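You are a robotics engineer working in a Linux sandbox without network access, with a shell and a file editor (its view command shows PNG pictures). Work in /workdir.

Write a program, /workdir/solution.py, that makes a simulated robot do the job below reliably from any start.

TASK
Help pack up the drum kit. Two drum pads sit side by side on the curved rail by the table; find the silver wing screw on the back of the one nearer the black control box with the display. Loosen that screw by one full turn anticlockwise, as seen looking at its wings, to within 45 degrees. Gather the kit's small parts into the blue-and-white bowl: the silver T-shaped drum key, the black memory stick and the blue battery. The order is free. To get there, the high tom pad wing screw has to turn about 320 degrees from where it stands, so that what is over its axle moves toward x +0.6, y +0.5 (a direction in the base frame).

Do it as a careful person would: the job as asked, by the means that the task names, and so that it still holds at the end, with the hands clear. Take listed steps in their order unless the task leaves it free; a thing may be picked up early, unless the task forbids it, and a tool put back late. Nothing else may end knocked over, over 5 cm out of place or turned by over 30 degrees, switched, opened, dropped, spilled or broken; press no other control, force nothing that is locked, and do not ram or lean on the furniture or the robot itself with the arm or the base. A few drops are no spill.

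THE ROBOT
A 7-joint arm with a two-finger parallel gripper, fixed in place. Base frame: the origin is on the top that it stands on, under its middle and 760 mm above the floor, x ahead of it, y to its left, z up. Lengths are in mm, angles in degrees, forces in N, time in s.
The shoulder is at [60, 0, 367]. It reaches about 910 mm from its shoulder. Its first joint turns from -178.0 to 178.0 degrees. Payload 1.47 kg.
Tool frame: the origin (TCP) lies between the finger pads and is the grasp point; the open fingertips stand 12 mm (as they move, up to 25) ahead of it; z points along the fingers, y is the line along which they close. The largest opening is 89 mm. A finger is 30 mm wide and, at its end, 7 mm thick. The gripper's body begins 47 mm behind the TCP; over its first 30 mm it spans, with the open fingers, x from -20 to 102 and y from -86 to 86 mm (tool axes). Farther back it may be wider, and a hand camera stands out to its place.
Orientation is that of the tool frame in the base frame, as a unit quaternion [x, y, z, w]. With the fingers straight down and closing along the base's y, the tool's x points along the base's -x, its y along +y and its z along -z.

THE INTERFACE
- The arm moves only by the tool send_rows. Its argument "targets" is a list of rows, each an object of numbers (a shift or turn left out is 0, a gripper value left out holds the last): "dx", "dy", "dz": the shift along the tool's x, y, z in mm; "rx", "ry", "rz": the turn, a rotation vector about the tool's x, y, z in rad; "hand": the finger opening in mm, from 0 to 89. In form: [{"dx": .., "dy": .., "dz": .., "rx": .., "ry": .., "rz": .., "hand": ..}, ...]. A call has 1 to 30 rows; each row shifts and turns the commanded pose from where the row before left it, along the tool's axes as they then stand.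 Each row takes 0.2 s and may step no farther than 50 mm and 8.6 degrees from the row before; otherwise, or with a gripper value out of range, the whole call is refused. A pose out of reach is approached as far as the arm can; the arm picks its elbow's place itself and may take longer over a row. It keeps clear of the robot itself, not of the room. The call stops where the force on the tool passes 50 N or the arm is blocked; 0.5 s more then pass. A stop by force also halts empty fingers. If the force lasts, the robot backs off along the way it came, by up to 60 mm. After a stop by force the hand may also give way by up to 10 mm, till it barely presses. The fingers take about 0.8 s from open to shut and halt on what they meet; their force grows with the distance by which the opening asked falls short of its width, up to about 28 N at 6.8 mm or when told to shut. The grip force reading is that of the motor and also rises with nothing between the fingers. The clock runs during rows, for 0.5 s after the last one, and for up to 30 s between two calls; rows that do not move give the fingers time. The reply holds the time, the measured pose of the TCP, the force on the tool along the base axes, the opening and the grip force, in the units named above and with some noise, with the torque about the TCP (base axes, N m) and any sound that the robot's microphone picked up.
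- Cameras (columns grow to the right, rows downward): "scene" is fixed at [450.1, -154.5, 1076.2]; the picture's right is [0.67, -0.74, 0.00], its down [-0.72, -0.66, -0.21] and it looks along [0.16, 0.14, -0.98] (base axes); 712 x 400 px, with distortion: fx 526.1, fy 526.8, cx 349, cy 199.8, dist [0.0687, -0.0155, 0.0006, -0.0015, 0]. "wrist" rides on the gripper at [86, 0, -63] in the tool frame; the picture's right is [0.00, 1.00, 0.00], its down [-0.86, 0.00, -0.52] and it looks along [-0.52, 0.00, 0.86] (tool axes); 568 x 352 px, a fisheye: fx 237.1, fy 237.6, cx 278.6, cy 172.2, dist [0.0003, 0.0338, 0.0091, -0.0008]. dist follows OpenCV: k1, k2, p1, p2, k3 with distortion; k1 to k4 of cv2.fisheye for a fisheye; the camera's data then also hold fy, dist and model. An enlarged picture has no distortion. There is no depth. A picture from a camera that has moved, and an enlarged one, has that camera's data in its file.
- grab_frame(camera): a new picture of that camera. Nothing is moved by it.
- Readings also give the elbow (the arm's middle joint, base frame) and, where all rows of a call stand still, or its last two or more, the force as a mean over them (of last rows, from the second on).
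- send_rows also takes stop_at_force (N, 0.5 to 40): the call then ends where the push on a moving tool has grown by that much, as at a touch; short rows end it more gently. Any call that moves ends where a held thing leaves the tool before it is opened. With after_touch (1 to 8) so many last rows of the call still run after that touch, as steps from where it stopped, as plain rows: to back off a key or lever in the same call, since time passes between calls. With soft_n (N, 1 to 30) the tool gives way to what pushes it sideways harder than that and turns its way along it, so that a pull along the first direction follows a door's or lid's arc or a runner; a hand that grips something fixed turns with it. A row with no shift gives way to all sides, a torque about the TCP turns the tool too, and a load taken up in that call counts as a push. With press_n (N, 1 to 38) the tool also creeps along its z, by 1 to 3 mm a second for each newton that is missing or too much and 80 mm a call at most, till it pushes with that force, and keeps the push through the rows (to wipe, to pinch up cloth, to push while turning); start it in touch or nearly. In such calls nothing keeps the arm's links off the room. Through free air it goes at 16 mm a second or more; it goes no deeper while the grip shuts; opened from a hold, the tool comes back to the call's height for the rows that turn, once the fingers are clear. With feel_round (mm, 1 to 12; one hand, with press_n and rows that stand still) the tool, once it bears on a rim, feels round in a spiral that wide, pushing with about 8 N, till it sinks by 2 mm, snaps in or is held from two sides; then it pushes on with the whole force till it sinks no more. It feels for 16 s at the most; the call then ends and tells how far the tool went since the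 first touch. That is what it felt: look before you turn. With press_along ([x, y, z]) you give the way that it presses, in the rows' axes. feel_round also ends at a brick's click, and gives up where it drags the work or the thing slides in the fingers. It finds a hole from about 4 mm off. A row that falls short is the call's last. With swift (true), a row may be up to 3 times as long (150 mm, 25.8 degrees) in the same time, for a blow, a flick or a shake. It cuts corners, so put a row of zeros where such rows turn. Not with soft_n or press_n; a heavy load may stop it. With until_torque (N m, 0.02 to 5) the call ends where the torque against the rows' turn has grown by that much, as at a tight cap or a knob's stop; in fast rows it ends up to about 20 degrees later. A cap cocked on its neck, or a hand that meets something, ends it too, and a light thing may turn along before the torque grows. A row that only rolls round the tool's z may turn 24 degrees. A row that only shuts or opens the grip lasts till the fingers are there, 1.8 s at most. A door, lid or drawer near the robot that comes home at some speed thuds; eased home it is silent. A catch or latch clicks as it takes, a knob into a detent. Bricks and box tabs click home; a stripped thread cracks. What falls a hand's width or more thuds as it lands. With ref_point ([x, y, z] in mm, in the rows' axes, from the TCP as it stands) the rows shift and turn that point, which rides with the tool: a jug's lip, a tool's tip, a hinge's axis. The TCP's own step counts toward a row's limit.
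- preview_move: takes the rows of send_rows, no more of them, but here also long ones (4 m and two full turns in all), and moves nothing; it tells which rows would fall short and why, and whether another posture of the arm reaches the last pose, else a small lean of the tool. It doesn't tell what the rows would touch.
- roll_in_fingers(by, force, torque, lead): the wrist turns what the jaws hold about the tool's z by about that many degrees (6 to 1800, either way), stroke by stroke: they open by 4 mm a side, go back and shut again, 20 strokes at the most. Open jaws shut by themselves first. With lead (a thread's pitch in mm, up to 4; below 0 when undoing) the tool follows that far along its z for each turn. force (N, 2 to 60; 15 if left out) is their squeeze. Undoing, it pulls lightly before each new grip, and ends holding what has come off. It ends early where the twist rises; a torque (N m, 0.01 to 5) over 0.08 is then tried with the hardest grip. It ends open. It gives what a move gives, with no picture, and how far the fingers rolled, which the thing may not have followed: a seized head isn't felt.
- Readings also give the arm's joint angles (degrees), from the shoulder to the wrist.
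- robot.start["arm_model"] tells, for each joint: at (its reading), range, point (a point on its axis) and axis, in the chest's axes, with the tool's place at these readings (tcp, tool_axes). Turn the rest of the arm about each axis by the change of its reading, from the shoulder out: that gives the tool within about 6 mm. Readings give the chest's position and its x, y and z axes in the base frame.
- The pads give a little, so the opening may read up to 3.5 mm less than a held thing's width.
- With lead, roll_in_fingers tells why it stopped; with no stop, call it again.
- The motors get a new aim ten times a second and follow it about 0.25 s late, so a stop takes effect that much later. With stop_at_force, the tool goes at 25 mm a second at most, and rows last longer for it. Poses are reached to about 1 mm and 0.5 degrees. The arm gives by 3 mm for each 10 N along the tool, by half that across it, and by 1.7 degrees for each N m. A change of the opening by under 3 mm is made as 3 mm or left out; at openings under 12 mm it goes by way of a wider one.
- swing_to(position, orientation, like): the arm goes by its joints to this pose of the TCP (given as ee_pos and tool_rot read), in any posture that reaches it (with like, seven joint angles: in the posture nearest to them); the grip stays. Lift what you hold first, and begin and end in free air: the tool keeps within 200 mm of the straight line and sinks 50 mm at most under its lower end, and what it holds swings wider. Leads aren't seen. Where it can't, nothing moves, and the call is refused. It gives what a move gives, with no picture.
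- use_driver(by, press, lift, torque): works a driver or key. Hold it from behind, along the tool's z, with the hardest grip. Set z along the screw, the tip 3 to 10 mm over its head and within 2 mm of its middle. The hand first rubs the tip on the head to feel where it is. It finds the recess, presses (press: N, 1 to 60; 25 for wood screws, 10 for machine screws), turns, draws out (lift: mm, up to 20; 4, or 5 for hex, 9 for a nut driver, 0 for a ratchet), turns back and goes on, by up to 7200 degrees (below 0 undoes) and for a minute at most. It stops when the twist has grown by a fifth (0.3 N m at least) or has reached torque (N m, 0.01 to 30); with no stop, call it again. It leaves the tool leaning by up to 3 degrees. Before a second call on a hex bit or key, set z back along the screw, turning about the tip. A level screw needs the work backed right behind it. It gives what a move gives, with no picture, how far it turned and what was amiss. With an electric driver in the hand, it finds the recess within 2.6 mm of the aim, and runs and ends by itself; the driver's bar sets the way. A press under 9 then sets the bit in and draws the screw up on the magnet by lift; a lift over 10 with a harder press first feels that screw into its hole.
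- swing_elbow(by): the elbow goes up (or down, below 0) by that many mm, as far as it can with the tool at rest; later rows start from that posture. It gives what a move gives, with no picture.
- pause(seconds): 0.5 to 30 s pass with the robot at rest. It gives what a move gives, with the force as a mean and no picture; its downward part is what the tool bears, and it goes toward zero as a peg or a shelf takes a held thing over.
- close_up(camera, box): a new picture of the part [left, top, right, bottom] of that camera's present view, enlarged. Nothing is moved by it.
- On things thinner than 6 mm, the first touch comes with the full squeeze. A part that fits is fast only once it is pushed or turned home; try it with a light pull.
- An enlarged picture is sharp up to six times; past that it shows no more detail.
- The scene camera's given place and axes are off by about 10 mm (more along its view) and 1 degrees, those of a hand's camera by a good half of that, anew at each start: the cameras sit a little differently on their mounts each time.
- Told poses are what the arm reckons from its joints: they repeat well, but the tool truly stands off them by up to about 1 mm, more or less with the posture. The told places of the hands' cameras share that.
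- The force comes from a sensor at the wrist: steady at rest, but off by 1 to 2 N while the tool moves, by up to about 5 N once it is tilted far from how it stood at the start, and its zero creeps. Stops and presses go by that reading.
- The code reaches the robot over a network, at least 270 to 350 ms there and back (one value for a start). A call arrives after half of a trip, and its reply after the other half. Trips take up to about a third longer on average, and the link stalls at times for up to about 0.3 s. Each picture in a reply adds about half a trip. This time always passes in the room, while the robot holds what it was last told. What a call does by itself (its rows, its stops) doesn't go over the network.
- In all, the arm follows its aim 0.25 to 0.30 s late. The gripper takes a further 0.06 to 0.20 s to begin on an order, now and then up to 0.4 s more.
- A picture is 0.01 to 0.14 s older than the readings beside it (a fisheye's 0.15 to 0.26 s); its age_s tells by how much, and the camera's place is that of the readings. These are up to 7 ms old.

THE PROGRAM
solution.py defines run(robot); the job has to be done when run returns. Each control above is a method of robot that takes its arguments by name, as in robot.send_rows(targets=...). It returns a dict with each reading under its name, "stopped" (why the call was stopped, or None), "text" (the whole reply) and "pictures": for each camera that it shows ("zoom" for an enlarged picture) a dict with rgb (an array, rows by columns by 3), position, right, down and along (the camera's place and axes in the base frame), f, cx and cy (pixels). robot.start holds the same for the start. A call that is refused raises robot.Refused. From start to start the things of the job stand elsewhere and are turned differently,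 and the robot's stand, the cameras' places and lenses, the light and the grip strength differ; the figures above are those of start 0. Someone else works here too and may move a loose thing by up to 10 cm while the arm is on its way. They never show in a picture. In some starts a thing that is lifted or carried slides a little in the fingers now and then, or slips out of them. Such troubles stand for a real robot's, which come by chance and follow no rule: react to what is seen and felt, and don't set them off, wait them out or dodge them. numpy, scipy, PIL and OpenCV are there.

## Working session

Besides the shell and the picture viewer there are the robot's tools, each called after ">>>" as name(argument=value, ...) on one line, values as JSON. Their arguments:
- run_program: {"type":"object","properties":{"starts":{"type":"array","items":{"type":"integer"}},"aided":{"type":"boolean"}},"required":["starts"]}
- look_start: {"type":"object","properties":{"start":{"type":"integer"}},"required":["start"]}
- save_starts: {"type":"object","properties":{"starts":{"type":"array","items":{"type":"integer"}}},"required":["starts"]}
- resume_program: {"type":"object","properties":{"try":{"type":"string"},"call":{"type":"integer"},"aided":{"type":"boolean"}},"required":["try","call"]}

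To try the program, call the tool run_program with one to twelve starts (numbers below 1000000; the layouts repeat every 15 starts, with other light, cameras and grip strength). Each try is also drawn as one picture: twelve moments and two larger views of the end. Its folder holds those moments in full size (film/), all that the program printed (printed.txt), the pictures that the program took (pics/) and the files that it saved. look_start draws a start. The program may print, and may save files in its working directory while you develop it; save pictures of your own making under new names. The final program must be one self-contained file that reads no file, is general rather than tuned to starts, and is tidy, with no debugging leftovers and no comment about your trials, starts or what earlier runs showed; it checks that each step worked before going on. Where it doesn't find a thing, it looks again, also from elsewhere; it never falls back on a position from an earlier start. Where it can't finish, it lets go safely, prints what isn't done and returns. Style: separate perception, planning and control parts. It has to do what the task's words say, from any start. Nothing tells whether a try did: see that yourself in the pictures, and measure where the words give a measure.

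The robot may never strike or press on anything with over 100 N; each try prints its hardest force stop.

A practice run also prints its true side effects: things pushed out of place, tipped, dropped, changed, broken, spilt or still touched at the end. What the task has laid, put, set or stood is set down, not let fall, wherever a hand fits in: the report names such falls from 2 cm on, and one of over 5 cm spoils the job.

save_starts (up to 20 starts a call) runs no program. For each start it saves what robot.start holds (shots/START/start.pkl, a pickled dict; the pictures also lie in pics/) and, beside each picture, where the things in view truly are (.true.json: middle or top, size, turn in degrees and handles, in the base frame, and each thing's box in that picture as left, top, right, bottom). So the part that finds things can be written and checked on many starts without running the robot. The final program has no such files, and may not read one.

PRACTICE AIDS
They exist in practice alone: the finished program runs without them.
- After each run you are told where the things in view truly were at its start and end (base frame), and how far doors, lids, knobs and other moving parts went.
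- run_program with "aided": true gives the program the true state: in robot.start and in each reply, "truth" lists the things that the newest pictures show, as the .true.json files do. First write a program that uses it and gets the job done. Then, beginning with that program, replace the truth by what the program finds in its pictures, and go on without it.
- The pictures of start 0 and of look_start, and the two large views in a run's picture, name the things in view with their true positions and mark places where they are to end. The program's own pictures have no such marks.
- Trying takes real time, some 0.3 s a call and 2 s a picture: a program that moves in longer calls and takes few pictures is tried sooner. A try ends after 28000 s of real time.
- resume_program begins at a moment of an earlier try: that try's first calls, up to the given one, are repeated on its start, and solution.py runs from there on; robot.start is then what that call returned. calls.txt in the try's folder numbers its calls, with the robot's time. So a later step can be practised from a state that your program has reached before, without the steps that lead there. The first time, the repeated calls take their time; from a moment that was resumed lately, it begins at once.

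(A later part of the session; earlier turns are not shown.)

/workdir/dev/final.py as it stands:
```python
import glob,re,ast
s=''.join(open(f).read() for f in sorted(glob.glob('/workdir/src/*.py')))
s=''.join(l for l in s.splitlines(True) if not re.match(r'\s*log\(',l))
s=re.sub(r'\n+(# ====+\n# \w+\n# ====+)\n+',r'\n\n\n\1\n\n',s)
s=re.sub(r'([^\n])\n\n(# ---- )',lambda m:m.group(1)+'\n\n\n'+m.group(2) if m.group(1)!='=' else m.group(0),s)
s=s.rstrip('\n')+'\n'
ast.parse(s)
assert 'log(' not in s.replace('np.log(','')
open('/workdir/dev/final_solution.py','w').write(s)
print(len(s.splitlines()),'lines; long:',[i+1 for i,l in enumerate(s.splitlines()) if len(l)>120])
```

```bash
cd /workdir && python3 dev/final.py && python3 - <<'EOF'
import ast,re,collections
s=open('/workdir/dev/final_solution.py').read()
t=ast.parse(s)
names=collections.Counter(re.findall(r'[A-Za-z_]\w*',s))
defs=[]
for n in ast.walk(t):
    if isinstance(n,(ast.FunctionDef,ast.ClassDef)): defs.append(n.name)
    if isinstance(n,ast.Name) and isinstance(n.ctx,ast.Store): defs.append(n.id)
    if isinstance(n,ast.Attribute) and isinstance(n.ctx,ast.Store): defs.append(n.attr)
    if isinstance(n,ast.alias): defs.append(n.asname or n.name)
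print('once:',[d for d in set(defs) if names[d]<2])
for f in ast.walk(t):
    if isinstance(f,ast.FunctionDef):
        st={n.id for n in ast.walk(f) if isinstance(n,ast.Name) and isinstance(n.ctx,ast.Store)}|{a.arg for a in f.args.args}
        ld={n.id for n in ast.walk(f) if isinstance(n,ast.Name) and isinstance(n.ctx,ast.Load)}
        u=st-ld-{'_','self'}
        if u: print(f.name,u)
print([l for l in s.splitlines() if re.search(r'open\(|pickle|truth|debug|trial|start \d|TODO',l)])
EOF
grep -n "^# \|^$" dev/final_solution.py | awk -F: '$2!=""' | head -50; sed -n 60,76p dev/final_solution.py; grep -n -B4 -A4 "^# ---- The drum pads\|^# Planning\|^# Control" dev/final_solution.py; tail -32 dev/final_solution.py
```

```text
1411 lines; long: []
once: []
[]
54:# ---- The hand ----
69:# =====================================================================================
70:# Perception
71:# =====================================================================================
166:# ---- The table, and the camera's errors as the table shows them ----
229:# ---- The drum pads and the control box ----
363:# ---- Matching outlines to edges ----
429:# ---- The wing screw ----
431:# The flat tops of the two wings and of the square hub, with their depth under the wings' tops.
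434:# Where a pad carries its screw: out from the middle, under the head, and beside the radius that its axle runs along.
505:# ---- The bowl and the small parts ----
633:# =====================================================================================
634:# Planning
635:# =====================================================================================
705:# ---- Where to look from ----
713:# Views of the table as (ahead, left, distance, yaw, tilt). The calibration adds two with the hand turned the other way.
747:# ---- Strokes on the wing screw ----
749:# Between the task's two measures: a full turn to within 45 degrees, and about 320 degrees from where the screw stands.
751:# Rolls of the hand, clockwise from the pad's normal, that keep its camera off the playing side of the pad.
778:# ---- Grasps on the small parts ----
789:# The stick is held by its body or end to end, since a squeeze across the seam loosens its cap.
798:# How far aside of the bowl's middle each part is laid, and which point along it comes there: the stick's body,
799:# not its cap, is to meet the bowl first.
883:# =====================================================================================
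884:# Control
885:# =====================================================================================
FINGER_THICKNESS = 7.0
WIDE_OPEN = 89.0


def tip_ahead(opening):
    """How far the fingertips stand ahead of the TCP; their linkage swings them forward as they shut."""
    return float(np.interp(opening, [0, 8, 20, 35, 50, 70, 89], [24.4, 25.1, 25.2, 24.7, 23.1, 19.0, 12.7]))


# =====================================================================================
# Perception
# =====================================================================================

class View:
    """A wrist picture with its camera, corrected for the error of the mount and for the colour cast."""

    def __init__(self, picture, mount, opening=WIDE_OPEN, red_gain=1.0):
225-        mount = least_squares(disagreement, mount, loss="cauchy", f_scale=tolerance).x
226-    return mount if np.median(np.abs(disagreement(mount))) < 0.8 else None
227-
228-
229:# ---- The drum pads and the control box ----
230-
231-PAD_RADIUS = 109.0
232-
233-
--
630-    return sheet, cv2.GaussianBlur(np.maximum(dark, ramp(warmth, -0.08, -0.2)) * sheet.seen, (0, 0), 1.0)
631-
632-
633-# =====================================================================================
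634:# Planning
635-# =====================================================================================
636-
637-@dataclass
638-class Pose:
--
880-    return None
881-
882-
883-# =====================================================================================
884:# Control
885-# =====================================================================================
886-
887-class Trouble(Exception):
888-    """A step did not work out; the message says which."""
        shift, self.bowl = np.linalg.norm(bowl - self.bowl), bowl
        return shift < 6

    def carry(self, goal, grasp):
        for _ in range(3):
            if self.arm.move(goal, 25) or not self.holds(grasp):
                break
        return self.holds(grasp)


def guarded(arm, step, what):
    """Runs a step; where it can't be finished, lets go and says so."""
    try:
        step()
    except (Trouble, arm.robot.Refused, ValueError, cv2.error) as trouble:
        print(f"Not done: {what}: {trouble}.")
        arm.let_go()


def run(robot):
    arm = Arm(robot)
    guarded(arm, lambda: calibrate(arm), "calibrating the hand camera")
    screw = ScrewTask(arm)
    guarded(arm, screw.run, "loosening the wing screw by a full turn")
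    gather = GatherTask(arm, screw.pads)
    guarded(arm, gather.run, "gathering the small parts")
    guarded(arm, lambda: go_home(arm), "taking the hand clear")
    print(f"The wing screw was loosened by {screw.loosened:.0f} degrees.")
    for kind in KINDS:
        reason = gather.missing.get(kind.name)
        print(f"Not done: the {kind.name} is not seen in the bowl: {reason}." if reason
              else f"The {kind.name} lies in the bowl.")
```

```bash
cd /workdir && cp dev/final_solution.py solution.py && python3 -m py_compile solution.py && md5sum solution.py
```

```text
5e011fc4665f215fcf1c4d27fedf7f5a  solution.py
```

>>> run_program(starts=[5010,5011,5012,5013,5014,5015,5016,5017,5018,5019,5020,5021])

```text
start 5010: the program ran to its end; ended at 400 s after 221 calls; force stops 0; side effects: none; picture: runs/011_start5010/film.png
truly, at the start (base frame, mm): high tom pad wing screw middle [772.0, -281.0, 159.0], turned to -40.0 degrees (shut -1080.0, open 375.0); drum key middle [590.0, 16.0, 8.0], turned 89.0 degrees; small patterned bowl middle [614.0, 207.0, 18.0], turned 12.0 degrees; memory stick middle [760.0, 183.0, 5.0], turned 0.0 degrees; aa battery middle [628.0, 76.0, 10.0], turned 165.0 degrees; pouch flap middle [419.0, 32.0, 17.0], turned to 22.0 degrees (shut 0.0, open 150.0); teal mug middle [282.0, 166.0, 43.0], turned -33.0 degrees; leather tool pouch middle [423.0, 24.0, 8.0], turned 0.0 degrees; pouch leather middle [486.0, 7.0, 6.0], turned to -0.1 degrees (shut -70.0, open 70.0)
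truly, at the end (base frame, mm): high tom pad wing screw middle [772.0, -281.0, 159.0], turned to -378.3 degrees (shut -1080.0, open 375.0); drum key middle [611.0, 207.0, 10.0], turned 109.0 degrees; small patterned bowl middle [614.0, 208.0, 18.0], turned 12.0 degrees; memory stick middle [610.0, 222.0, 18.0], turned -70.0 degrees; aa battery middle [619.0, 196.0, 19.0], turned -161.0 degrees; pouch flap middle [419.0, 32.0, 17.0], turned to 22.0 degrees (shut 0.0, open 150.0); pouch leather middle [486.0, 7.0, 6.0], turned to -0.1 degrees (shut -70.0, open 70.0); leather tool pouch middle [423.0, 24.0, 8.0], turned 0.0 degrees; pouch leather middle [528.0, -21.0, 6.0], turned to -0.0 degrees (shut -70.0, open 70.0); pouch leather middle [569.0, -44.0, 6.0], turned to 0.0 degrees (shut -70.0, open 70.0); bamboo placemat middle [583.0, -10.0, 1.0], turned 0.0 degrees
truly, parts that move: high tom pad wing screw turns from -1080 (shut) to 375 (open) degrees: -40 at the start, -378.3 to -40 on the way, -378.3 at the end; pouch flap turns from 0 (shut) to 150 (open) degrees: 22 at the start, 22 to 22 on the way, 22 at the end; pouch leather turns from -70 (shut) to 70 (open) degrees: -0.1 at the start, -0.1 to -0 on the way, -0 at the end; pouch leather turns from -70 (shut) to 70 (open) degrees: -0.1 at the start, -0.1 to -0.1 on the way, -0.1 at the end; pouch leather turns from -70 (shut) to 70 (open) degrees: -0 at the start, -0 to -0 on the way, -0 at the end; pouch leather turns from -70 (shut) to 70 (open) degrees: 0 at the start, 0 to 0 on the way, 0 at the end; pouch leather turns from -70 (shut) to 70 (open) degrees: -0 at the start, -0 to -0 on the way, -0 at the end; d string tuning peg turns from 0 (shut) to 360 (open) degrees: -0 at the start, -0 to -0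 on the way, -0 at the end
The wing screw was loosened by 338 degrees.
The drum key lies in the bowl.
The memory stick lies in the bowl.
The battery lies in the bowl.

start 5011: the program ran to its end; ended at 407 s after 222 calls; force stops 0; side effects: none; picture: runs/011_start5011/film.png
truly, at the start (base frame, mm): high tom pad wing screw middle [722.0, -231.0, 159.0], turned to -40.0 degrees (shut -1080.0, open 375.0); drum key middle [497.0, 135.0, 8.0], turned -48.0 degrees; small patterned bowl middle [564.0, 257.0, 18.0], turned 12.0 degrees; memory stick middle [710.0, 233.0, 5.0], turned 0.0 degrees; aa battery middle [526.0, 65.0, 10.0], turned 178.0 degrees; d string tuning peg middle [790.0, -176.0, 295.0], turned to -0.0 degrees (shut 0.0, open 360.0); a string tuning peg middle [801.0, -196.0, 268.0], turned to -0.0 degrees (shut 0.0, open 360.0); low e string tuning peg middle [808.0, -218.0, 241.0], turned to -0.0 degrees (shut 0.0, open 360.0); high tom pad sensitivity knob middle [741.0, -265.0, 156.0], turned to 135.0 degrees (shut 0.0, open 270.0)
truly, at the end (base frame, mm): high tom pad wing screw middle [722.0, -231.0, 159.0], turned to -377.8 degrees (shut -1080.0, open 375.0); drum key middle [568.0, 260.0, 9.0], turned -65.0 degrees; small patterned bowl middle [564.0, 258.0, 18.0], turned 12.0 degrees; memory stick middle [560.0, 272.0, 17.0], turned -64.0 degrees; aa battery middle [572.0, 247.0, 19.0], turned -153.0 degrees; d string tuning peg middle [790.0, -176.0, 295.0], turned to -0.0 degrees (shut 0.0, open 360.0); a string tuning peg middle [801.0, -196.0, 268.0], turned to -0.0 degrees (shut 0.0, open 360.0); pouch leather middle [478.0, 29.0, 6.0], turned to -0.0 degrees (shut -70.0, open 70.0);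 pouch leather middle [519.0, 6.0, 6.0], turned to 0.0 degrees (shut -70.0, open 70.0); pouch leather middle [436.0, 57.0, 6.0], turned to -0.1 degrees (shut -70.0, open 70.0); pouch flap middle [369.0, 82.0, 17.0], turned to 21.9 degrees (shut 0.0, open 150.0); pouch leather middle [558.0, -19.0, 6.0], turned to -0.0 degrees (shut -70.0, open 70.0); bamboo placemat middle [533.0, 40.0, 1.0], turned 0.0 degrees; leather tool pouch middle [373.0, 74.0, 8.0], turned 0.0 degrees; low e string tuning peg middle [808.0, -218.0, 241.0], turned to -0.0 degrees (shut 0.0, open 360.0)
truly, parts that move: high tom pad wing screw turns from -1080 (shut) to 375 (open) degrees: -40 at the start, -377.8 to -39.9 on the way, -377.8 at the end; d string tuning peg turns from 0 (shut) to 360 (open) degrees: -0 at the start, -0 to -0 on the way, -0 at the end; a string tuning peg turns from 0 (shut) to 360 (open) degrees: -0 at the start, -0 to -0 on the way, -0 at the end; low e string tuning peg turns from 0 (shut) to 360 (open) degrees: -0 at the start, -0 to -0 on the way, -0 at the end; high tom pad sensitivity knob turns from 0 (shut) to 270 (open) degrees: 135 at the start, 135 to 135 on the way, 135 at the end; pouch leather turns from -70 (shut) to 70 (open) degrees: -0 at the start, -0 to -0 on the way, -0 at the end; pouch leather turns from -70 (shut) to 70 (open) degrees: 0 at the start, 0 to 0 on the way, 0 at the end; pouch leather turns from -70 (shut) to 70 (open) degrees: -0.1 at the start, -0.1 to -0.1 on the way, -0.1 at the end
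The wing screw was loosened by 339 degrees.
The drum key lies in the bowl.
The memory stick lies in the bowl.
The battery lies in the bowl.

start 5012: the program ran to its end; ended at 428 s after 236 calls; force stops 0; side effects: none; picture: runs/011_start5012/film.png
truly, at the start (base frame, mm): high tom pad wing screw middle [722.0, -231.0, 159.0], turned to -40.0 degrees (shut -1080.0, open 375.0); drum key middle [697.0, 112.0, 8.0], turned 52.0 degrees; small patterned bowl middle [490.0, 248.0, 18.0], turned -101.0 degrees; memory stick middle [710.0, 233.0, 5.0], turned 0.0 degrees; aa battery middle [622.0, 50.0, 10.0], turned 155.0 degrees; teal mug middle [232.0, 216.0, 43.0], turned -33.0 degrees; pouch flap middle [369.0, 82.0, 17.0], turned to 22.0 degrees (shut 0.0, open 150.0)
truly, at the end (base frame, mm): high tom pad wing screw middle [722.0, -231.0, 159.0], turned to -377.7 degrees (shut -1080.0, open 375.0); drum key middle [486.0, 247.0, 10.0], turned 120.0 degrees; small patterned bowl middle [490.0, 248.0, 18.0], turned -101.0 degrees; memory stick middle [486.0, 260.0, 18.0], turned -61.0 degrees; aa battery middle [497.0, 234.0, 19.0], turned -155.0 degrees; d string tuning peg middle [790.0, -176.0, 295.0], turned to -0.0 degrees (shut 0.0, open 360.0); a string tuning peg middle [801.0, -196.0, 268.0], turned to -0.0 degrees (shut 0.0, open 360.0); pouch leather middle [478.0, 29.0, 6.0], turned to -0.0 degrees (shut -70.0, open 70.0); pouch leather middle [519.0, 6.0, 6.0], turned to 0.0 degrees (shut -70.0, open 70.0); pouch leather middle [436.0, 57.0, 6.0], turned to -0.1 degrees (shut -70.0, open 70.0); pouch leather middle [558.0, -19.0, 6.0], turned to -0.0 degrees (shut -70.0, open 70.0); pouch flap middle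 [369.0, 82.0, 17.0], turned to 21.9 degrees (shut 0.0, open 150.0); bamboo placemat middle [533.0, 40.0, 1.0], turned 0.0 degrees; leather tool pouch middle [373.0, 74.0, 8.0], turned 0.0 degrees; low e string tuning peg middle [808.0, -218.0, 241.0], turned to -0.0 degrees (shut 0.0, open 360.0)
truly, parts that move: high tom pad wing screw turns from -1080 (shut) to 375 (open) degrees: -40 at the start, -377.7 to -40 on the way, -377.7 at the end; pouch flap turns from 0 (shut) to 150 (open) degrees: 22 at the start, 21.9 to 22 on the way, 21.9 at the end; d string tuning peg turns from 0 (shut) to 360 (open) degrees: -0 at the start, -0 to -0 on the way, -0 at the end; a string tuning peg turns from 0 (shut) to 360 (open) degrees: -0 at the start, -0 to -0 on the way, -0 at the end; pouch leather turns from -70 (shut) to 70 (open) degrees: -0 at the start, -0 to -0 on the way, -0 at the end; pouch leather turns from -70 (shut) to 70 (open) degrees: 0 at the start, 0 to 0 on the way, 0 at the end; pouch leather turns from -70 (shut) to 70 (open) degrees: -0.1 at the start, -0.1 to -0.1 on the way, -0.1 at the end; pouch leather turns from -70 (shut) to 70 (open) degrees: -0 at the start, -0 to -0 on the way, -0 at the end
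The wing screw was loosened by 338 degrees.
The drum key lies in the bowl.
The memory stick lies in the bowl.
The battery lies in the bowl.

start 5013: the program ran to its end; ended at 454 s after 252 calls; force stops 0; side effects: none; picture: runs/011_start5013/film.png
truly, at the start (base frame, mm): high tom pad wing screw middle [772.0, -281.0, 159.0], turned to -40.0 degrees (shut -1080.0, open 375.0); drum key middle [720.0, 87.0, 8.0], turned -7.0 degrees; small patterned bowl middle [575.0, 200.0, 18.0], turned -90.0 degrees; memory stick middle [760.0, 183.0, 5.0], turned 0.0 degrees; aa battery middle [520.0, 90.0, 10.0], turned 143.0 degrees; d string tuning peg middle [840.0, -226.0, 295.0], turned to -0.0 degrees (shut 0.0, open 360.0); a string tuning peg middle [851.0, -246.0, 268.0], turned to -0.0 degrees (shut 0.0, open 360.0)
truly, at the end (base frame, mm): high tom pad wing screw middle [772.0, -281.0, 159.0], turned to -377.8 degrees (shut -1080.0, open 375.0); drum key middle [579.0, 201.0, 9.0], turned -69.0 degrees; small patterned bowl middle [575.0, 201.0, 18.0], turned -90.0 degrees; memory stick middle [574.0, 214.0, 18.0], turned -67.0 degrees; aa battery middle [579.0, 189.0, 19.0], turned -161.0 degrees; pouch flap middle [419.0, 32.0, 17.0], turned to 21.9 degrees (shut 0.0, open 150.0); pouch leather middle [486.0, 7.0, 6.0], turned to -0.1 degrees (shut -70.0, open 70.0); leather tool pouch middle [423.0, 24.0, 8.0], turned 0.0 degrees; pouch leather middle [528.0, -21.0, 6.0], turned to -0.0 degrees (shut -70.0, open 70.0); pouch leather middle [569.0, -44.0, 6.0], turned to 0.0 degrees (shut -70.0, open 70.0); bamboo placemat middle [583.0, -10.0, 1.0], turned 0.0 degrees
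truly, parts that move: high tom pad wing screw turns from -1080 (shut) to 375 (open) degrees: -40 at the start, -377.8 to -40 on the way, -377.8 at the end; d string tuning peg turns from 0 (shut) to 360 (open) degrees: -0 at the start, -0 to -0 on the way, -0 at the end; a string tuning peg turns from 0 (shut) to 360 (open) degrees: -0 at the start, -0 to -0 on the way, -0 at the end; pouch flap turns from 0 (shut) to 150 (open) degrees: 22 at the start, 21.9 to 22 on the way, 21.9 at the end; pouch leather turns from -70 (shut) to 70 (open) degrees: -0.1 at the start, -0.1 to -0.1 on the way, -0.1 at the end; pouch leather turns from -70 (shut) to 70 (open) degrees: -0 at the start, -0 to -0 on the way, -0 at the end; pouch leather turns from -70 (shut) to 70 (open) degrees: 0 at the start, 0 to 0 on the way, 0 at the end; pouch leather turns from -70 (shut) to 70 (open) degrees: -0 at the start, -0 to -0 on the way, -0 at the end
The wing screw was loosened by 338 degrees.
The drum key lies in the bowl.
The memory stick lies in the bowl.
The battery lies in the bowl.

start 5014: the program ran to its end; ended at 415 s after 221 calls; force stops 0; side effects: none; picture: runs/011_start5014/film.png
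truly, at the start (base frame, mm): high tom pad wing screw middle [772.0, -231.0, 159.0], turned to -40.0 degrees (shut -1080.0, open 375.0); drum key middle [769.0, 154.0, 8.0], turned 13.0 degrees; small patterned bowl middle [614.0, 257.0, 18.0], turned 12.0 degrees; memory stick middle [760.0, 233.0, 5.0], turned 0.0 degrees; aa battery middle [675.0, 74.0, 10.0], turned 35.0 degrees; teal mug middle [282.0, 216.0, 43.0], turned -33.0 degrees; pouch flap middle [419.0, 82.0, 17.0], turned to 22.0 degrees (shut 0.0, open 150.0); leather tool pouch middle [423.0, 74.0, 8.0], turned 0.0 degrees; pouch leather middle [486.0, 57.0, 6.0], turned to -0.1 degrees (shut -70.0, open 70.0); pouch leather middle [528.0, 29.0, 6.0], turned to -0.0 degrees (shut -70.0, open 70.0)
truly, at the end (base frame, mm): high tom pad wing screw middle [772.0, -231.0, 159.0], turned to -377.7 degrees (shut -1080.0, open 375.0); drum key middle [610.0, 255.0, 10.0], turned 114.0 degrees; small patterned bowl middle [614.0, 257.0, 18.0], turned 12.0 degrees; memory stick middle [610.0, 271.0, 17.0], turned -66.0 degrees; aa battery middle [620.0, 245.0, 19.0], turned 21.0 degrees; pouch flap middle [419.0, 82.0, 17.0], turned to 21.9 degrees (shut 0.0, open 150.0); pouch leather middle [486.0, 57.0, 6.0], turned to -0.1 degrees (shut -70.0, open 70.0); pouch leather middle [528.0, 29.0, 6.0], turned to -0.0 degrees (shut -70.0, open 70.0); leather tool pouch middle [423.0, 74.0, 8.0], turned 0.0 degrees; d string tuning peg middle [840.0, -176.0, 295.0], turned to -0.0 degrees (shut 0.0, open 360.0); pouch leather middle [569.0, 6.0, 6.0], turned to 0.0 degrees (shut -70.0, open 70.0); bamboo placemat middle [583.0, 40.0, 1.0], turned 0.0 degrees; pouch leather middle [608.0, -20.0, 6.0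], turned to -0.0 degrees (shut -70.0, open 70.0)
truly, parts that move: high tom pad wing screw turns from -1080 (shut) to 375 (open) degrees: -40 at the start, -377.7 to -39.9 on the way, -377.7 at the end; pouch flap turns from 0 (shut) to 150 (open) degrees: 22 at the start, 21.9 to 22 on the way, 21.9 at the end; pouch leather turns from -70 (shut) to 70 (open) degrees: -0.1 at the start, -0.1 to -0.1 on the way, -0.1 at the end; pouch leather turns from -70 (shut) to 70 (open) degrees: -0 at the start, -0 to -0 on the way, -0 at the end; d string tuning peg turns from 0 (shut) to 360 (open) degrees: -0 at the start, -0 to -0 on the way, -0 at the end; pouch leather turns from -70 (shut) to 70 (open) degrees: 0 at the start, 0 to 0 on the way, 0 at the end; pouch leather turns from -70 (shut) to 70 (open) degrees: -0 at the start, -0 to -0 on the way, -0 at the end; high tom pad sensitivity knob turns from 0 (shut) to 270 (open) degrees: 135 at the start, 135 to 135 on the way, 135 at the end
The wing screw was loosened by 338 degrees.
The drum key lies in the bowl.
The memory stick lies in the bowl.
The battery lies in the bowl.

start 5015: the program ran to its end; ended at 444 s after 248 calls; force stops 0; side effects: none; picture: runs/011_start5015/film.png
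truly, at the start (base frame, mm): high tom pad wing screw middle [722.0, -231.0, 159.0], turned to -40.0 degrees (shut -1080.0, open 375.0); drum key middle [704.0, 28.0, 8.0], turned 30.0 degrees; small patterned bowl middle [564.0, 257.0, 18.0], turned 12.0 degrees; memory stick middle [710.0, 233.0, 5.0], turned 0.0 degrees; aa battery middle [457.0, 151.0, 10.0], turned 74.0 degrees; pouch flap middle [369.0, 82.0, 17.0], turned to 22.0 degrees (shut 0.0, open 150.0)
truly, at the end (base frame, mm): high tom pad wing screw middle [722.0, -231.0, 159.0], turned to -377.8 degrees (shut -1080.0, open 375.0); drum key middle [561.0, 256.0, 10.0], turned 118.0 degrees; small patterned bowl middle [564.0, 257.0, 18.0], turned 12.0 degrees; memory stick middle [561.0, 271.0, 18.0], turned -64.0 degrees; aa battery middle [570.0, 244.0, 19.0], turned 24.0 degrees; d string tuning peg middle [790.0, -176.0, 295.0], turned to -0.0 degrees (shut 0.0, open 360.0); a string tuning peg middle [801.0, -196.0, 268.0], turned to -0.0 degrees (shut 0.0, open 360.0); pouch leather middle [478.0, 29.0, 6.0], turned to -0.0 degrees (shut -70.0, open 70.0); pouch leather middle [519.0, 6.0, 6.0], turned to 0.0 degrees (shut -70.0, open 70.0); pouch leather middle [436.0, 57.0, 6.0], turned to -0.1 degrees (shut -70.0, open 70.0); pouch flap middle [369.0, 82.0, 17.0], turned to 21.9 degrees (shut 0.0, open 150.0); pouch leather middle [558.0, -19.0, 6.0], turned to -0.0 degrees (shut -70.0, open 70.0); bamboo placemat middle [533.0, 40.0, 1.0], turned 0.0 degrees; leather tool pouch middle [373.0, 74.0, 8.0], turned 0.0 degrees; low e string tuning peg middle [808.0, -218.0, 241.0], turned to -0.0 degrees (shut 0.0, open 360.0)
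truly, parts that move: high tom pad wing screw turns from -1080 (shut) to 375 (open) degrees: -40 at the start, -377.8 to -40 on the way, -377.8 at the end; pouch flap turns from 0 (shut) to 150 (open) degrees: 22 at the start, 21.9 to 22 on the way, 21.9 at the end; d string tuning peg turns from 0 (shut) to 360 (open) degrees: -0 at the start, -0 to -0 on the way, -0 at the end; a string tuning peg turns from 0 (shut) to 360 (open) degrees: -0 at the start, -0 to -0 on the way, -0 at the end; pouch leather turns from -70 (shut) to 70 (open) degrees: -0 at the start, -0 to -0 on the way, -0 at the end; pouch leather turns from -70 (shut) to 70 (open) degrees: 0 at the start, 0 to 0 on the way, 0 at the end; pouch leather turns from -70 (shut) to 70 (open) degrees: -0.1 at the start, -0.1 to -0.1 on the way, -0.1 at the end; pouch leather turns from -70 (shut) to 70 (open) degrees: -0 at the start, -0 to -0 on the way, -0 at the end
The wing screw was loosened by 337 degrees.
The drum key lies in the bowl.
The memory stick lies in the bowl.
The battery lies in the bowl.

start 5016: the program ran to its end; ended at 412 s after 219 calls; force stops 0; side effects: none; picture: runs/011_start5016/film.png
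truly, at the start (base frame, mm): high tom pad wing screw middle [772.0, -231.0, 159.0], turned to -40.0 degrees (shut -1080.0, open 375.0); drum key middle [720.0, 50.0, 8.0], turned -10.0 degrees; small patterned bowl middle [651.0, 269.0, 18.0], turned -92.0 degrees; memory stick middle [760.0, 233.0, 5.0], turned 0.0 degrees; aa battery middle [669.0, 136.0, 10.0], turned -5.0 degrees
truly, at the end (base frame, mm): high tom pad wing screw middle [772.0, -231.0, 159.0], turned to -377.9 degrees (shut -1080.0, open 375.0); drum key middle [655.0, 272.0, 10.0], turned -64.0 degrees; small patterned bowl middle [651.0, 270.0, 18.0], turned -93.0 degrees; memory stick middle [650.0, 285.0, 18.0], turned -67.0 degrees; aa battery middle [658.0, 258.0, 19.0], turned 25.0 degrees; pouch flap middle [419.0, 82.0, 17.0], turned to 21.9 degrees (shut 0.0, open 150.0); pouch leather middle [486.0, 57.0, 6.0], turned to -0.1 degrees (shut -70.0, open 70.0); pouch leather middle [528.0, 29.0, 6.0], turned to -0.0 degrees (shut -70.0, open 70.0); leather tool pouch middle [423.0, 74.0, 8.0], turned 0.0 degrees; pouch leather middle [569.0, 6.0, 6.0], turned to 0.0 degrees (shut -70.0, open 70.0); bamboo placemat middle [583.0, 40.0, 1.0], turned 0.0 degrees; pouch leather middle [608.0, -19.0, 6.0], turned to -0.0 degrees (shut -70.0, open 70.0)
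truly, parts that move: high tom pad wing screw turns from -1080 (shut) to 375 (open) degrees: -40 at the start, -377.9 to -40 on the way, -377.9 at the end; pouch flap turns from 0 (shut) to 150 (open) degrees: 22 at the start, 21.9 to 22 on the way, 21.9 at the end; pouch leather turns from -70 (shut) to 70 (open) degrees: -0.1 at the start, -0.1 to -0.1 on the way, -0.1 at the end; pouch leather turns from -70 (shut) to 70 (open) degrees: -0 at the start, -0 to -0 on the way, -0 at the end; d string tuning peg turns from 0 (shut) to 360 (open) degrees: -0 at the start, -0 to -0 on the way, -0 at the end; pouch leather turns from -70 (shut) to 70 (open) degrees: 0 at the start, 0 to 0 on the way, 0 at the end; pouch leather turns from -70 (shut) to 70 (open) degrees: -0 at the start, -0 to -0 on the way, -0 at the end; high tom pad sensitivity knob turns from 0 (shut) to 270 (open) degrees: 135 at the start, 135 to 135 on the way, 135 at the end
The wing screw was loosened by 338 degrees.
The drum key lies in the bowl.
The memory stick lies in the bowl.
The battery lies in the bowl.

start 5017: the program ran to its end; ended at 399 s after 219 calls; force stops 0; side effects: none; picture: runs/011_start5017/film.png
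truly, at the start (base frame, mm): high tom pad wing screw middle [722.0, -231.0, 159.0], turned to -40.0 degrees (shut -1080.0, open 375.0); drum key middle [520.0, 95.0, 8.0], turned -83.0 degrees; small patterned bowl middle [564.0, 257.0, 18.0], turned 12.0 degrees; memory stick middle [710.0, 233.0, 5.0], turned 0.0 degrees; aa battery middle [612.0, -28.0, 10.0], turned -38.0 degrees
truly, at the end (base frame, mm): high tom pad wing screw middle [722.0, -231.0, 159.0], turned to -377.7 degrees (shut -1080.0, open 375.0); drum key middle [567.0, 260.0, 9.0], turned -61.0 degrees; small patterned bowl middle [563.0, 258.0, 18.0], turned 14.0 degrees; memory stick middle [562.0, 272.0, 18.0], turned -61.0 degrees; aa battery middle [571.0, 249.0, 19.0], turned 26.0 degrees; d string tuning peg middle [790.0, -176.0, 295.0], turned to -0.0 degrees (shut 0.0, open 360.0); a string tuning peg middle [801.0, -196.0, 268.0], turned to -0.0 degrees (shut 0.0, open 360.0); pouch leather middle [478.0, 29.0, 6.0], turned to -0.0 degrees (shut -70.0, open 70.0); pouch leather middle [519.0, 6.0, 6.0], turned to 0.0 degrees (shut -70.0, open 70.0); pouch leather middle [436.0, 57.0, 6.0], turned to -0.1 degrees (shut -70.0, open 70.0); pouch flap middle [369.0, 82.0, 17.0], turned to 21.9 degrees (shut 0.0, open 150.0); pouch leather middle [558.0, -20.0, 6.0], turned to -0.0 degrees (shut -70.0, open 70.0); bamboo placemat middle [533.0, 40.0, 1.0], turned 0.0 degrees; leather tool pouch middle [373.0, 74.0, 8.0], turned 0.0 degrees; low e string tuning peg middle [808.0, -218.0, 241.0], turned to -0.0 degrees (shut 0.0, open 360.0)
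truly, parts that move: high tom pad wing screw turns from -1080 (shut) to 375 (open) degrees: -40 at the start, -377.7 to -40 on the way, -377.7 at the end; d string tuning peg turns from 0 (shut) to 360 (open) degrees: -0 at the start, -0 to -0 on the way, -0 at the end; a string tuning peg turns from 0 (shut) to 360 (open) degrees: -0 at the start, -0 to -0 on the way, -0 at the end; pouch leather turns from -70 (shut) to 70 (open) degrees: -0 at the start, -0 to -0 on the way, -0 at the end; pouch leather turns from -70 (shut) to 70 (open) degrees: 0 at the start, 0 to 0 on the way, 0 at the end; pouch leather turns from -70 (shut) to 70 (open) degrees: -0.1 at the start, -0.1 to -0.1 on the way, -0.1 at the end; pouch flap turns from 0 (shut) to 150 (open) degrees: 22 at the start, 21.9 to 22 on the way, 21.9 at the end; pouch leather turns from -70 (shut) to 70 (open) degrees: -0 at the start, -0 to -0 on the way, -0 at the end
The wing screw was loosened by 337 degrees.
The drum key lies in the bowl.
The memory stick lies in the bowl.
The battery lies in the bowl.

start 5018: the program ran to its end; ended at 400 s after 222 calls; force stops 0; side effects: none; picture: runs/011_start5018/film.png
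truly, at the start (base frame, mm): high tom pad wing screw middle [722.0, -281.0, 159.0], turned to -40.0 degrees (shut -1080.0, open 375.0); drum key middle [574.0, 79.0, 8.0], turned 62.0 degrees; small patterned bowl middle [530.0, 217.0, 18.0], turned -175.0 degrees; memory stick middle [710.0, 183.0, 5.0], turned 0.0 degrees; aa battery middle [666.0, -17.0, 10.0], turned -6.0 degrees; teal mug middle [232.0, 166.0, 43.0], turned -33.0 degrees; banana bunch middle [141.0, 473.0, 115.0], turned 5.0 degrees
truly, at the end (base frame, mm): high tom pad wing screw middle [722.0, -281.0, 159.0], turned to -377.7 degrees (shut -1080.0, open 375.0); drum key middle [527.0, 217.0, 9.0], turned 116.0 degrees; small patterned bowl middle [530.0, 218.0, 18.0], turned -175.0 degrees; memory stick middle [527.0, 233.0, 18.0], turned -69.0 degrees; aa battery middle [535.0, 206.0, 17.0], turned 24.0 degrees; d string tuning peg middle [790.0, -226.0, 295.0], turned to -0.0 degrees (shut 0.0, open 360.0); pouch leather middle [478.0, -21.0, 6.0], turned to -0.0 degrees (shut -70.0, open 70.0); pouch leather middle [436.0, 7.0, 6.0], turned to -0.1 degrees (shut -70.0, open 70.0); pouch flap middle [369.0, 32.0, 17.0], turned to 21.9 degrees (shut 0.0, open 150.0); pouch leather middle [519.0, -44.0, 6.0], turned to 0.0 degrees (shut -70.0, open 70.0); leather tool pouch middle [373.0, 24.0, 8.0], turned 0.0 degrees; bamboo placemat middle [533.0, -10.0, 1.0], turned 0.0 degrees; pouch leather middle [558.0, -69.0, 6.0], turned to -0.0 degrees (shut -70.0, open 70.0); a string tuning peg middle [801.0, -246.0, 268.0], turned to -0.0 degrees (shut 0.0, open 360.0)
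truly, parts that move: high tom pad wing screw turns from -1080 (shut) to 375 (open) degrees: -40 at the start, -377.7 to -40 on the way, -377.7 at the end; d string tuning peg turns from 0 (shut) to 360 (open) degrees: -0 at the start, -0 to -0 on the way, -0 at the end; pouch leather turns from -70 (shut) to 70 (open) degrees: -0 at the start, -0 to -0 on the way, -0 at the end; pouch leather turns from -70 (shut) to 70 (open) degrees: -0.1 at the start, -0.1 to -0.1 on the way, -0.1 at the end; pouch flap turns from 0 (shut) to 150 (open) degrees: 22 at the start, 21.9 to 22 on the way, 21.9 at the end; pouch leather turns from -70 (shut) to 70 (open) degrees: 0 at the start, 0 to 0 on the way, 0 at the end; pouch leather turns from -70 (shut) to 70 (open) degrees: -0 at the start, -0 to -0 on the way, -0 at the end; a string tuning peg turns from 0 (shut) to 360 (open) degrees: -0 at the start, -0 to -0 on the way, -0 at the end
The wing screw was loosened by 338 degrees.
The drum key lies in the bowl.
The memory stick lies in the bowl.
The battery lies in the bowl.

start 5019: the program ran to its end; ended at 415 s after 221 calls; force stops 0; side effects: none; picture: runs/011_start5019/film.png
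truly, at the start (base frame, mm): high tom pad wing screw middle [722.0, -231.0, 159.0], turned to -40.0 degrees (shut -1080.0, open 375.0); drum key middle [644.0, 27.0, 8.0], turned 161.0 degrees; small patterned bowl middle [457.0, 252.0, 18.0], turned -74.0 degrees; memory stick middle [710.0, 233.0, 5.0], turned 0.0 degrees; aa battery middle [488.0, 96.0, 10.0], turned 177.0 degrees; d string tuning peg middle [790.0, -176.0, 295.0], turned to -0.0 degrees (shut 0.0, open 360.0)
truly, at the end (base frame, mm): high tom pad wing screw middle [722.0, -231.0, 159.0], turned to -377.6 degrees (shut -1080.0, open 375.0); drum key middle [453.0, 251.0, 9.0], turned 123.0 degrees; small patterned bowl middle [457.0, 253.0, 18.0], turned -73.0 degrees; memory stick middle [452.0, 265.0, 18.0], turned -60.0 degrees; aa battery middle [463.0, 242.0, 19.0], turned -148.0 degrees; d string tuning peg middle [790.0, -176.0, 295.0], turned to -0.0 degrees (shut 0.0, open 360.0); a string tuning peg middle [801.0, -196.0, 268.0], turned to -0.0 degrees (shut 0.0, open 360.0); pouch leather middle [478.0, 29.0, 6.0], turned to -0.0 degrees (shut -70.0, open 70.0); pouch leather middle [519.0, 6.0, 6.0], turned to 0.0 degrees (shut -70.0, open 70.0); pouch leather middle [436.0, 57.0, 6.0], turned to -0.1 degrees (shut -70.0, open 70.0); pouch flap middle [369.0, 82.0, 17.0], turned to 21.9 degrees (shut 0.0, open 150.0); pouch leather middle [558.0, -19.0, 6.0], turned to -0.0 degrees (shut -70.0, open 70.0); bamboo placemat middle [533.0, 40.0, 1.0], turned 0.0 degrees; leather tool pouch middle [373.0, 74.0, 8.0], turned 0.0 degrees; low e string tuning peg middle [808.0, -218.0, 241.0], turned to -0.0 degrees (shut 0.0, open 360.0)
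truly, parts that move: high tom pad wing screw turns from -1080 (shut) to 375 (open) degrees: -40 at the start, -377.6 to -40 on the way, -377.6 at the end; d string tuning peg turns from 0 (shut) to 360 (open) degrees: -0 at the start, -0 to -0 on the way, -0 at the end; a string tuning peg turns from 0 (shut) to 360 (open) degrees: -0 at the start, -0 to -0 on the way, -0 at the end; pouch leather turns from -70 (shut) to 70 (open) degrees: -0 at the start, -0 to -0 on the way, -0 at the end; pouch leather turns from -70 (shut) to 70 (open) degrees: 0 at the start, 0 to 0 on the way, 0 at the end; pouch leather turns from -70 (shut) to 70 (open) degrees: -0.1 at the start, -0.1 to -0.1 on the way, -0.1 at the end; pouch flap turns from 0 (shut) to 150 (open) degrees: 22 at the start, 21.9 to 22 on the way, 21.9 at the end; pouch leather turns from -70 (shut) to 70 (open) degrees: -0 at the start, -0 to -0 on the way, -0 at the end
The wing screw was loosened by 337 degrees.
The drum key lies in the bowl.
The memory stick lies in the bowl.
The battery lies in the bowl.

start 5020: the program ran to its end; ended at 438 s after 231 calls; force stops 0; side effects: none; picture: runs/011_start5020/film.png
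truly, at the start (base frame, mm): high tom pad wing screw middle [772.0, -231.0, 159.0], turned to -40.0 degrees (shut -1080.0, open 375.0); drum key middle [768.0, 11.0, 8.0], turned -6.0 degrees; small patterned bowl middle [538.0, 250.0, 18.0], turned -151.0 degrees; memory stick middle [760.0, 233.0, 5.0], turned 0.0 degrees; aa battery middle [718.0, 90.0, 10.0], turned -71.0 degrees; banana bunch middle [191.0, 523.0, 115.0], turned 5.0 degrees; teal mug middle [282.0, 216.0, 43.0], turned -33.0 degrees; mandarin middle [219.0, 464.0, 33.0], turned -24.0 degrees; mandarin middle [232.0, 512.0, 42.0], turned -17.0 degrees; grapefruit middle [147.0, 458.0, 65.0], turned 2.0 degrees; manual cover middle [474.0, 499.0, 11.0], turned to -0.0 degrees (shut 0.0, open 178.0); instruction manual middle [474.0, 499.0, 6.0], turned -176.0 degrees; linen mat middle [221.0, 280.0, 1.0], its own corners [[207.0, 102.0, 1.0], [394.0, 276.0, 1.0], [246.0, 446.0, 3.0], [53.0, 265.0, 1.0]], 100% lying open; lozenge box lid middle [279.0, 617.0, 67.0], turned to 138.0 degrees (shut 0.0, open 150.0)
truly, at the end (base frame, mm): high tom pad wing screw middle [772.0, -231.0, 159.0], turned to -378.3 degrees (shut -1080.0, open 375.0); drum key middle [541.0, 252.0, 9.0], turned -63.0 degrees; small patterned bowl middle [538.0, 250.0, 18.0], turned -151.0 degrees; memory stick middle [535.0, 264.0, 18.0], turned -66.0 degrees; aa battery middle [544.0, 236.0, 19.0], turned 33.0 degrees; pouch flap middle [419.0, 82.0, 17.0], turned to 21.9 degrees (shut 0.0, open 150.0); pouch leather middle [486.0, 57.0, 6.0], turned to -0.1 degrees (shut -70.0, open 70.0); pouch leather middle [528.0, 29.0, 6.0], turned to -0.0 degrees (shut -70.0, open 70.0); leather tool pouch middle [423.0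, 74.0, 8.0], turned 0.0 degrees; d string tuning peg middle [840.0, -176.0, 295.0], turned to -0.0 degrees (shut 0.0, open 360.0); pouch leather middle [569.0, 6.0, 6.0], turned to 0.0 degrees (shut -70.0, open 70.0); bamboo placemat middle [583.0, 40.0, 1.0], turned 0.0 degrees; pouch leather middle [608.0, -20.0, 6.0], turned to -0.0 degrees (shut -70.0, open 70.0)
truly, parts that move: high tom pad wing screw turns from -1080 (shut) to 375 (open) degrees: -40 at the start, -378.3 to -39.9 on the way, -378.3 at the end; manual cover turns from 0 (shut) to 178 (open) degrees: -0 at the start, -0 to -0 on the way, -0 at the end; lozenge box lid turns from 0 (shut) to 150 (open) degrees: 138 at the start, 138 to 138 on the way, 138 at the end; pouch flap turns from 0 (shut) to 150 (open) degrees: 22 at the start, 21.9 to 22 on the way, 21.9 at the end; pouch leather turns from -70 (shut) to 70 (open) degrees: -0.1 at the start, -0.1 to -0.1 on the way, -0.1 at the end; pouch leather turns from -70 (shut) to 70 (open) degrees: -0 at the start, -0 to -0 on the way, -0 at the end; d string tuning peg turns from 0 (shut) to 360 (open) degrees: -0 at the start, -0 to -0 on the way, -0 at the end; pouch leather turns from -70 (shut) to 70 (open) degrees: 0 at the start, 0 to 0 on the way, 0 at the end
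The wing screw was loosened by 338 degrees.
The drum key lies in the bowl.
The memory stick lies in the bowl.
The battery lies in the bowl.

start 5021: the program ran to its end; ended at 406 s after 221 calls; force stops 0; side effects: none; picture: runs/011_start5021/film.png
truly, at the start (base frame, mm): high tom pad wing screw middle [722.0, -231.0, 159.0], turned to -40.0 degrees (shut -1080.0, open 375.0); drum key middle [544.0, 119.0, 8.0], turned 98.0 degrees; small patterned bowl middle [564.0, 257.0, 18.0], turned 12.0 degrees; memory stick middle [710.0, 233.0, 5.0], turned 0.0 degrees; aa battery middle [634.0, 75.0, 10.0], turned 23.0 degrees; pouch flap middle [369.0, 82.0, 17.0], turned to 22.0 degrees (shut 0.0, open 150.0); teal mug middle [232.0, 216.0, 43.0], turned -33.0 degrees; leather tool pouch middle [373.0, 74.0, 8.0], turned 0.0 degrees; pouch leather middle [436.0, 57.0, 6.0], turned to -0.1 degrees (shut -70.0, open 70.0); pouch leather middle [478.0, 29.0, 6.0], turned to -0.0 degrees (shut -70.0, open 70.0)
truly, at the end (base frame, mm): high tom pad wing screw middle [722.0, -231.0, 159.0], turned to -377.8 degrees (shut -1080.0, open 375.0); drum key middle [560.0, 255.0, 10.0], turned 117.0 degrees; small patterned bowl middle [564.0, 257.0, 18.0], turned 12.0 degrees; memory stick middle [560.0, 272.0, 18.0], turned -63.0 degrees; aa battery middle [570.0, 245.0, 19.0], turned 25.0 degrees; d string tuning peg middle [790.0, -176.0, 295.0], turned to -0.0 degrees (shut 0.0, open 360.0); a string tuning peg middle [801.0, -196.0, 268.0], turned to -0.0 degrees (shut 0.0, open 360.0); pouch leather middle [478.0, 29.0, 6.0], turned to -0.0 degrees (shut -70.0, open 70.0); pouch leather middle [519.0, 6.0, 6.0], turned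 to 0.0 degrees (shut -70.0, open 70.0); pouch leather middle [436.0, 57.0, 6.0], turned to -0.1 degrees (shut -70.0, open 70.0); pouch flap middle [369.0, 82.0, 17.0], turned to 21.9 degrees (shut 0.0, open 150.0); pouch leather middle [558.0, -19.0, 6.0], turned to -0.0 degrees (shut -70.0, open 70.0); bamboo placemat middle [533.0, 40.0, 1.0], turned 0.0 degrees; leather tool pouch middle [373.0, 74.0, 8.0], turned 0.0 degrees; low e string tuning peg middle [808.0, -218.0, 241.0], turned to -0.0 degrees (shut 0.0, open 360.0)
truly, parts that move: high tom pad wing screw turns from -1080 (shut) to 375 (open) degrees: -40 at the start, -377.8 to -39.9 on the way, -377.8 at the end; pouch flap turns from 0 (shut) to 150 (open) degrees: 22 at the start, 21.9 to 22 on the way, 21.9 at the end; pouch leather turns from -70 (shut) to 70 (open) degrees: -0.1 at the start, -0.1 to -0.1 on the way, -0.1 at the end; pouch leather turns from -70 (shut) to 70 (open) degrees: -0 at the start, -0 to -0 on the way, -0 at the end; d string tuning peg turns from 0 (shut) to 360 (open) degrees: -0 at the start, -0 to -0 on the way, -0 at the end; a string tuning peg turns from 0 (shut) to 360 (open) degrees: -0 at the start, -0 to -0 on the way, -0 at the end; pouch leather turns from -70 (shut) to 70 (open) degrees: 0 at the start, 0 to 0 on the way, 0 at the end; pouch leather turns from -70 (shut) to 70 (open) degrees: -0 at the start, -0 to -0 on the way, -0 at the end
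The wing screw was loosened by 338 degrees.
The drum key lies in the bowl.
The memory stick lies in the bowl.
The battery lies in the bowl.
```

```bash
cd /workdir && md5sum solution.py dev/final_solution.py && ls runs/011_start5013 && sed -n 1,6p runs/011_start5013/calls.txt | cut -c1-260 && echo ... && sed -n 125,140p runs/011_start5013/calls.txt | cut -c1-260; grep -il "left the\|leaves\|slip\|thud\|sound" runs/011*/*.txt
```

```text
5e011fc4665f215fcf1c4d27fedf7f5a  solution.py
5e011fc4665f215fcf1c4d27fedf7f5a  dev/final_solution.py
calls.txt
film
film.png
pics
printed.txt
solution.py
1 4.0 s swing_to
2 7.5 s swing_to
3 8.8 s pause
4 9.1 s close_up
5 11.4 s swing_to
6 12.7 s pause
...
125 209.2 s close_up
126 226.6 s swing_to
127 227.8 s pause
128 228.2 s close_up
129 234.0 s send_rows
130 235.3 s pause
131 235.6 s close_up
132 237.8 s send_rows
133 239.2 s pause
134 240.9 s send_rows
135 244.7 s send_rows
136 245.9 s send_rows
137 247.6 s send_rows
138 248.9 s pause
139 250.3 s send_rows
140 252.3 s send_rows
```

```bash
cd /workdir && for s in 5010 5012 5013 5015 5020; do echo "== $s"; awk '$2>200{c=substr($4,1,2); if(c=="se")c="r"; else if(c=="sw")c="W"; else if(c=="pa")c="."; else if(c=="cl")c="[" $1 "]"; printf "%s",c} END{print ""}' runs/011_start$s/calls.txt; done; ls runs/011_start5013/pics | tr '\n' ' ' | cut -c1-1200
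```

```text
== 5010
W.[122]W.[125]W.[128]r.[131]r.rrrr.rr.[142]rrr.rrr.W.[153]W.[156]r.[159]r.rrrr.rr.[170]rrr.rrr.W.[181]W.[184]r.[187]r.rrrr.rr.[198]rrr.rrr.W.[209]r.W.[214]W.[217]W.[220]W
== 5012
W.[120]W.[123]W.[126]r.[129]r.rrrr.rrr.W.[143]r.[146]r.rrrr.rr.[157]rrr.rrr.W.[168]W.[171]r.[174]r.rrrr.rr.[185]rrr.rrr.W.[196]W.[199]r.[202]r.rrrr.rr.[213]rrr.rrr.W.[224]r.W.[229]W.[232]W.[235]W
== 5013
.[119]W.[122]W.[125]W.[128]r.[131]r.rrrr.rrrr.W.[146]W.[149]r.[152]r.rrrr.rr.[163]rrr.rrr.W.[174]W.[177]r.[180]r.rrrr.rr.[191]rrr.rrr.W.[202]W.[205]r.[208]rW.[212]W.[215]r.[218]r.rrrr.rr.[229]rrr.rrr.W.[240]r.W.[245]W.[248]W.[251]W
== 5015
W.[122]W.[125]W.[128]r.[131]r.rrrr.rrr.W.[145]r.[148]rW.[152]W.[155]r.[158]r.rrrr.rr.[169]rrr.rrr.W.[180]W.[183]r.[186]r.rrrr.rr.[197]rrr.rrr.W.[208]W.[211]r.[214]r.rrrr.rr.[225]rrr.rrr.W.[236]r.W.[241]W.[244]W.[247]W
== 5020
Wr.W.[119]W.[122]W.[125]W.[128]r.[131]r.rrrr.rr.[142]rrr.rrr.W.[153]W.[156]r.[159]r.rrrr.rr.[170]rrr.rrr.W.[181]W.[184]r.[187]rW.[191]W.[194]r.[197]r.rrrr.rr.[208]rrr.rrr.W.[219]r.W.[224]W.[227]W.[230]W
000_scene.json 000_scene.png 000_wrist.json 000_wrist.png 005_zoom.json 005_zoom.png 009_zoom.json 009_zoom.png 012_zoom.json 012_zoom.png 016_zoom.json 016_zoom.png 020_zoom.json 020_zoom.png 025_wrist.json 025_wrist.png 029_wrist.json 029_wrist.png 034_zoom.json 034_zoom.png 038_zoom.json 038_zoom.png 044_zoom.json 044_zoom.png 050_zoom.json 050_zoom.png 078_zoom.json 078_zoom.png 109_zoom.json 109_zoom.png 134_zoom.json 134_zoom.png 146_zoom.json 146_zoom.png 150_zoom.json 150_zoom.png 153_zoom.json 153_zoom.png 157_zoom.json 157_zoom.png 160_zoom.json 160_zoom.png 177_zoom.json 177_zoom.png 180_zoom.json 180_zoom.png 184_zoom.json 184_zoom.png 196_zoom.json 196_zoom.png 208_zoom.json 208_zoom.png 212_zoom.json 212_zoom.png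 215_zoom.json 215_zoom.png 227_zoom.json 227_zoom.png 239_zoom.json 239_zoom.png 242_zoom.json 242_zoom.png 246_zoom.json 246_zoom.png 250_zoom.json 250_zoom.png 253_zoom.json 253_zoom.png 256_zoom.json 256_zoom.png 268_zoom.json 268_zoom.png 280_zoom.json 280_zoom.png 285_zoom.json 285_zoom.png 289_zoom.json 289_zoom.png 292_zoom.json 292_zoom.png 
```

```bash
cd /workdir && python3 - <<'EOF'
import glob,cv2,numpy as np,json
rows=[]
for s in (5012,5013,5015,5020):
    fs=sorted(glob.glob(f'runs/011_start{s}/pics/*_zoom.png'))
    calls=[l.split() for l in open(f'runs/011_start{s}/calls.txt')]
    cu=[c for c in calls if c[3]=='close_up']
    assert len(cu)==len(fs),(len(cu),len(fs))
    lo={5012:126,5013:128,5015:128,5020:184}[s]
    sel=[(c,f) for c,f in zip(cu,fs) if int(c[0])>=lo][:6]
    r=[]
    for c,f in sel:
        im=cv2.resize(cv2.imread(f),(300,260),interpolation=cv2.INTER_AREA)
        cv2.putText(im,f'{s} #{c[0]} {c[1]}s',(4,16),0,0.5,(0,255,255),1)
        r.append(im)
    rows.append(np.hstack(r))
cv2.imwrite('v/m.png',np.vstack(rows))
EOF
for s in 5012 5013 5015; do echo == $s; awk '$1>=131 && $1<=146' runs/011_start$s/calls.txt | tr '\n' ';'; echo; done
```

```text
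== 5012
131 237.1 s pause;132 238.8 s send_rows;133 242.9 s send_rows;134 244.1 s send_rows;135 245.5 s send_rows;136 246.8 s pause;137 248.2 s send_rows;138 249.4 s send_rows;139 251.2 s send_rows;140 252.6 s pause;141 254.5 s swing_to;142 255.8 s pause;143 256.1 s close_up;144 261.5 s send_rows;145 262.8 s pause;146 263.1 s close_up;
== 5013
131 235.6 s close_up;132 237.8 s send_rows;133 239.2 s pause;134 240.9 s send_rows;135 244.7 s send_rows;136 245.9 s send_rows;137 247.6 s send_rows;138 248.9 s pause;139 250.3 s send_rows;140 252.3 s send_rows;141 253.6 s send_rows;142 255.4 s send_rows;143 256.7 s pause;144 258.5 s swing_to;145 259.8 s pause;146 260.1 s close_up;
== 5015
131 232.6 s close_up;132 235.0 s send_rows;133 236.3 s pause;134 237.9 s send_rows;135 241.7 s send_rows;136 242.9 s send_rows;137 244.4 s send_rows;138 245.7 s pause;139 247.3 s send_rows;140 248.6 s send_rows;141 250.4 s send_rows;142 251.7 s pause;143 253.8 s swing_to;144 255.1 s pause;145 255.3 s close_up;146 260.9 s send_rows;
```

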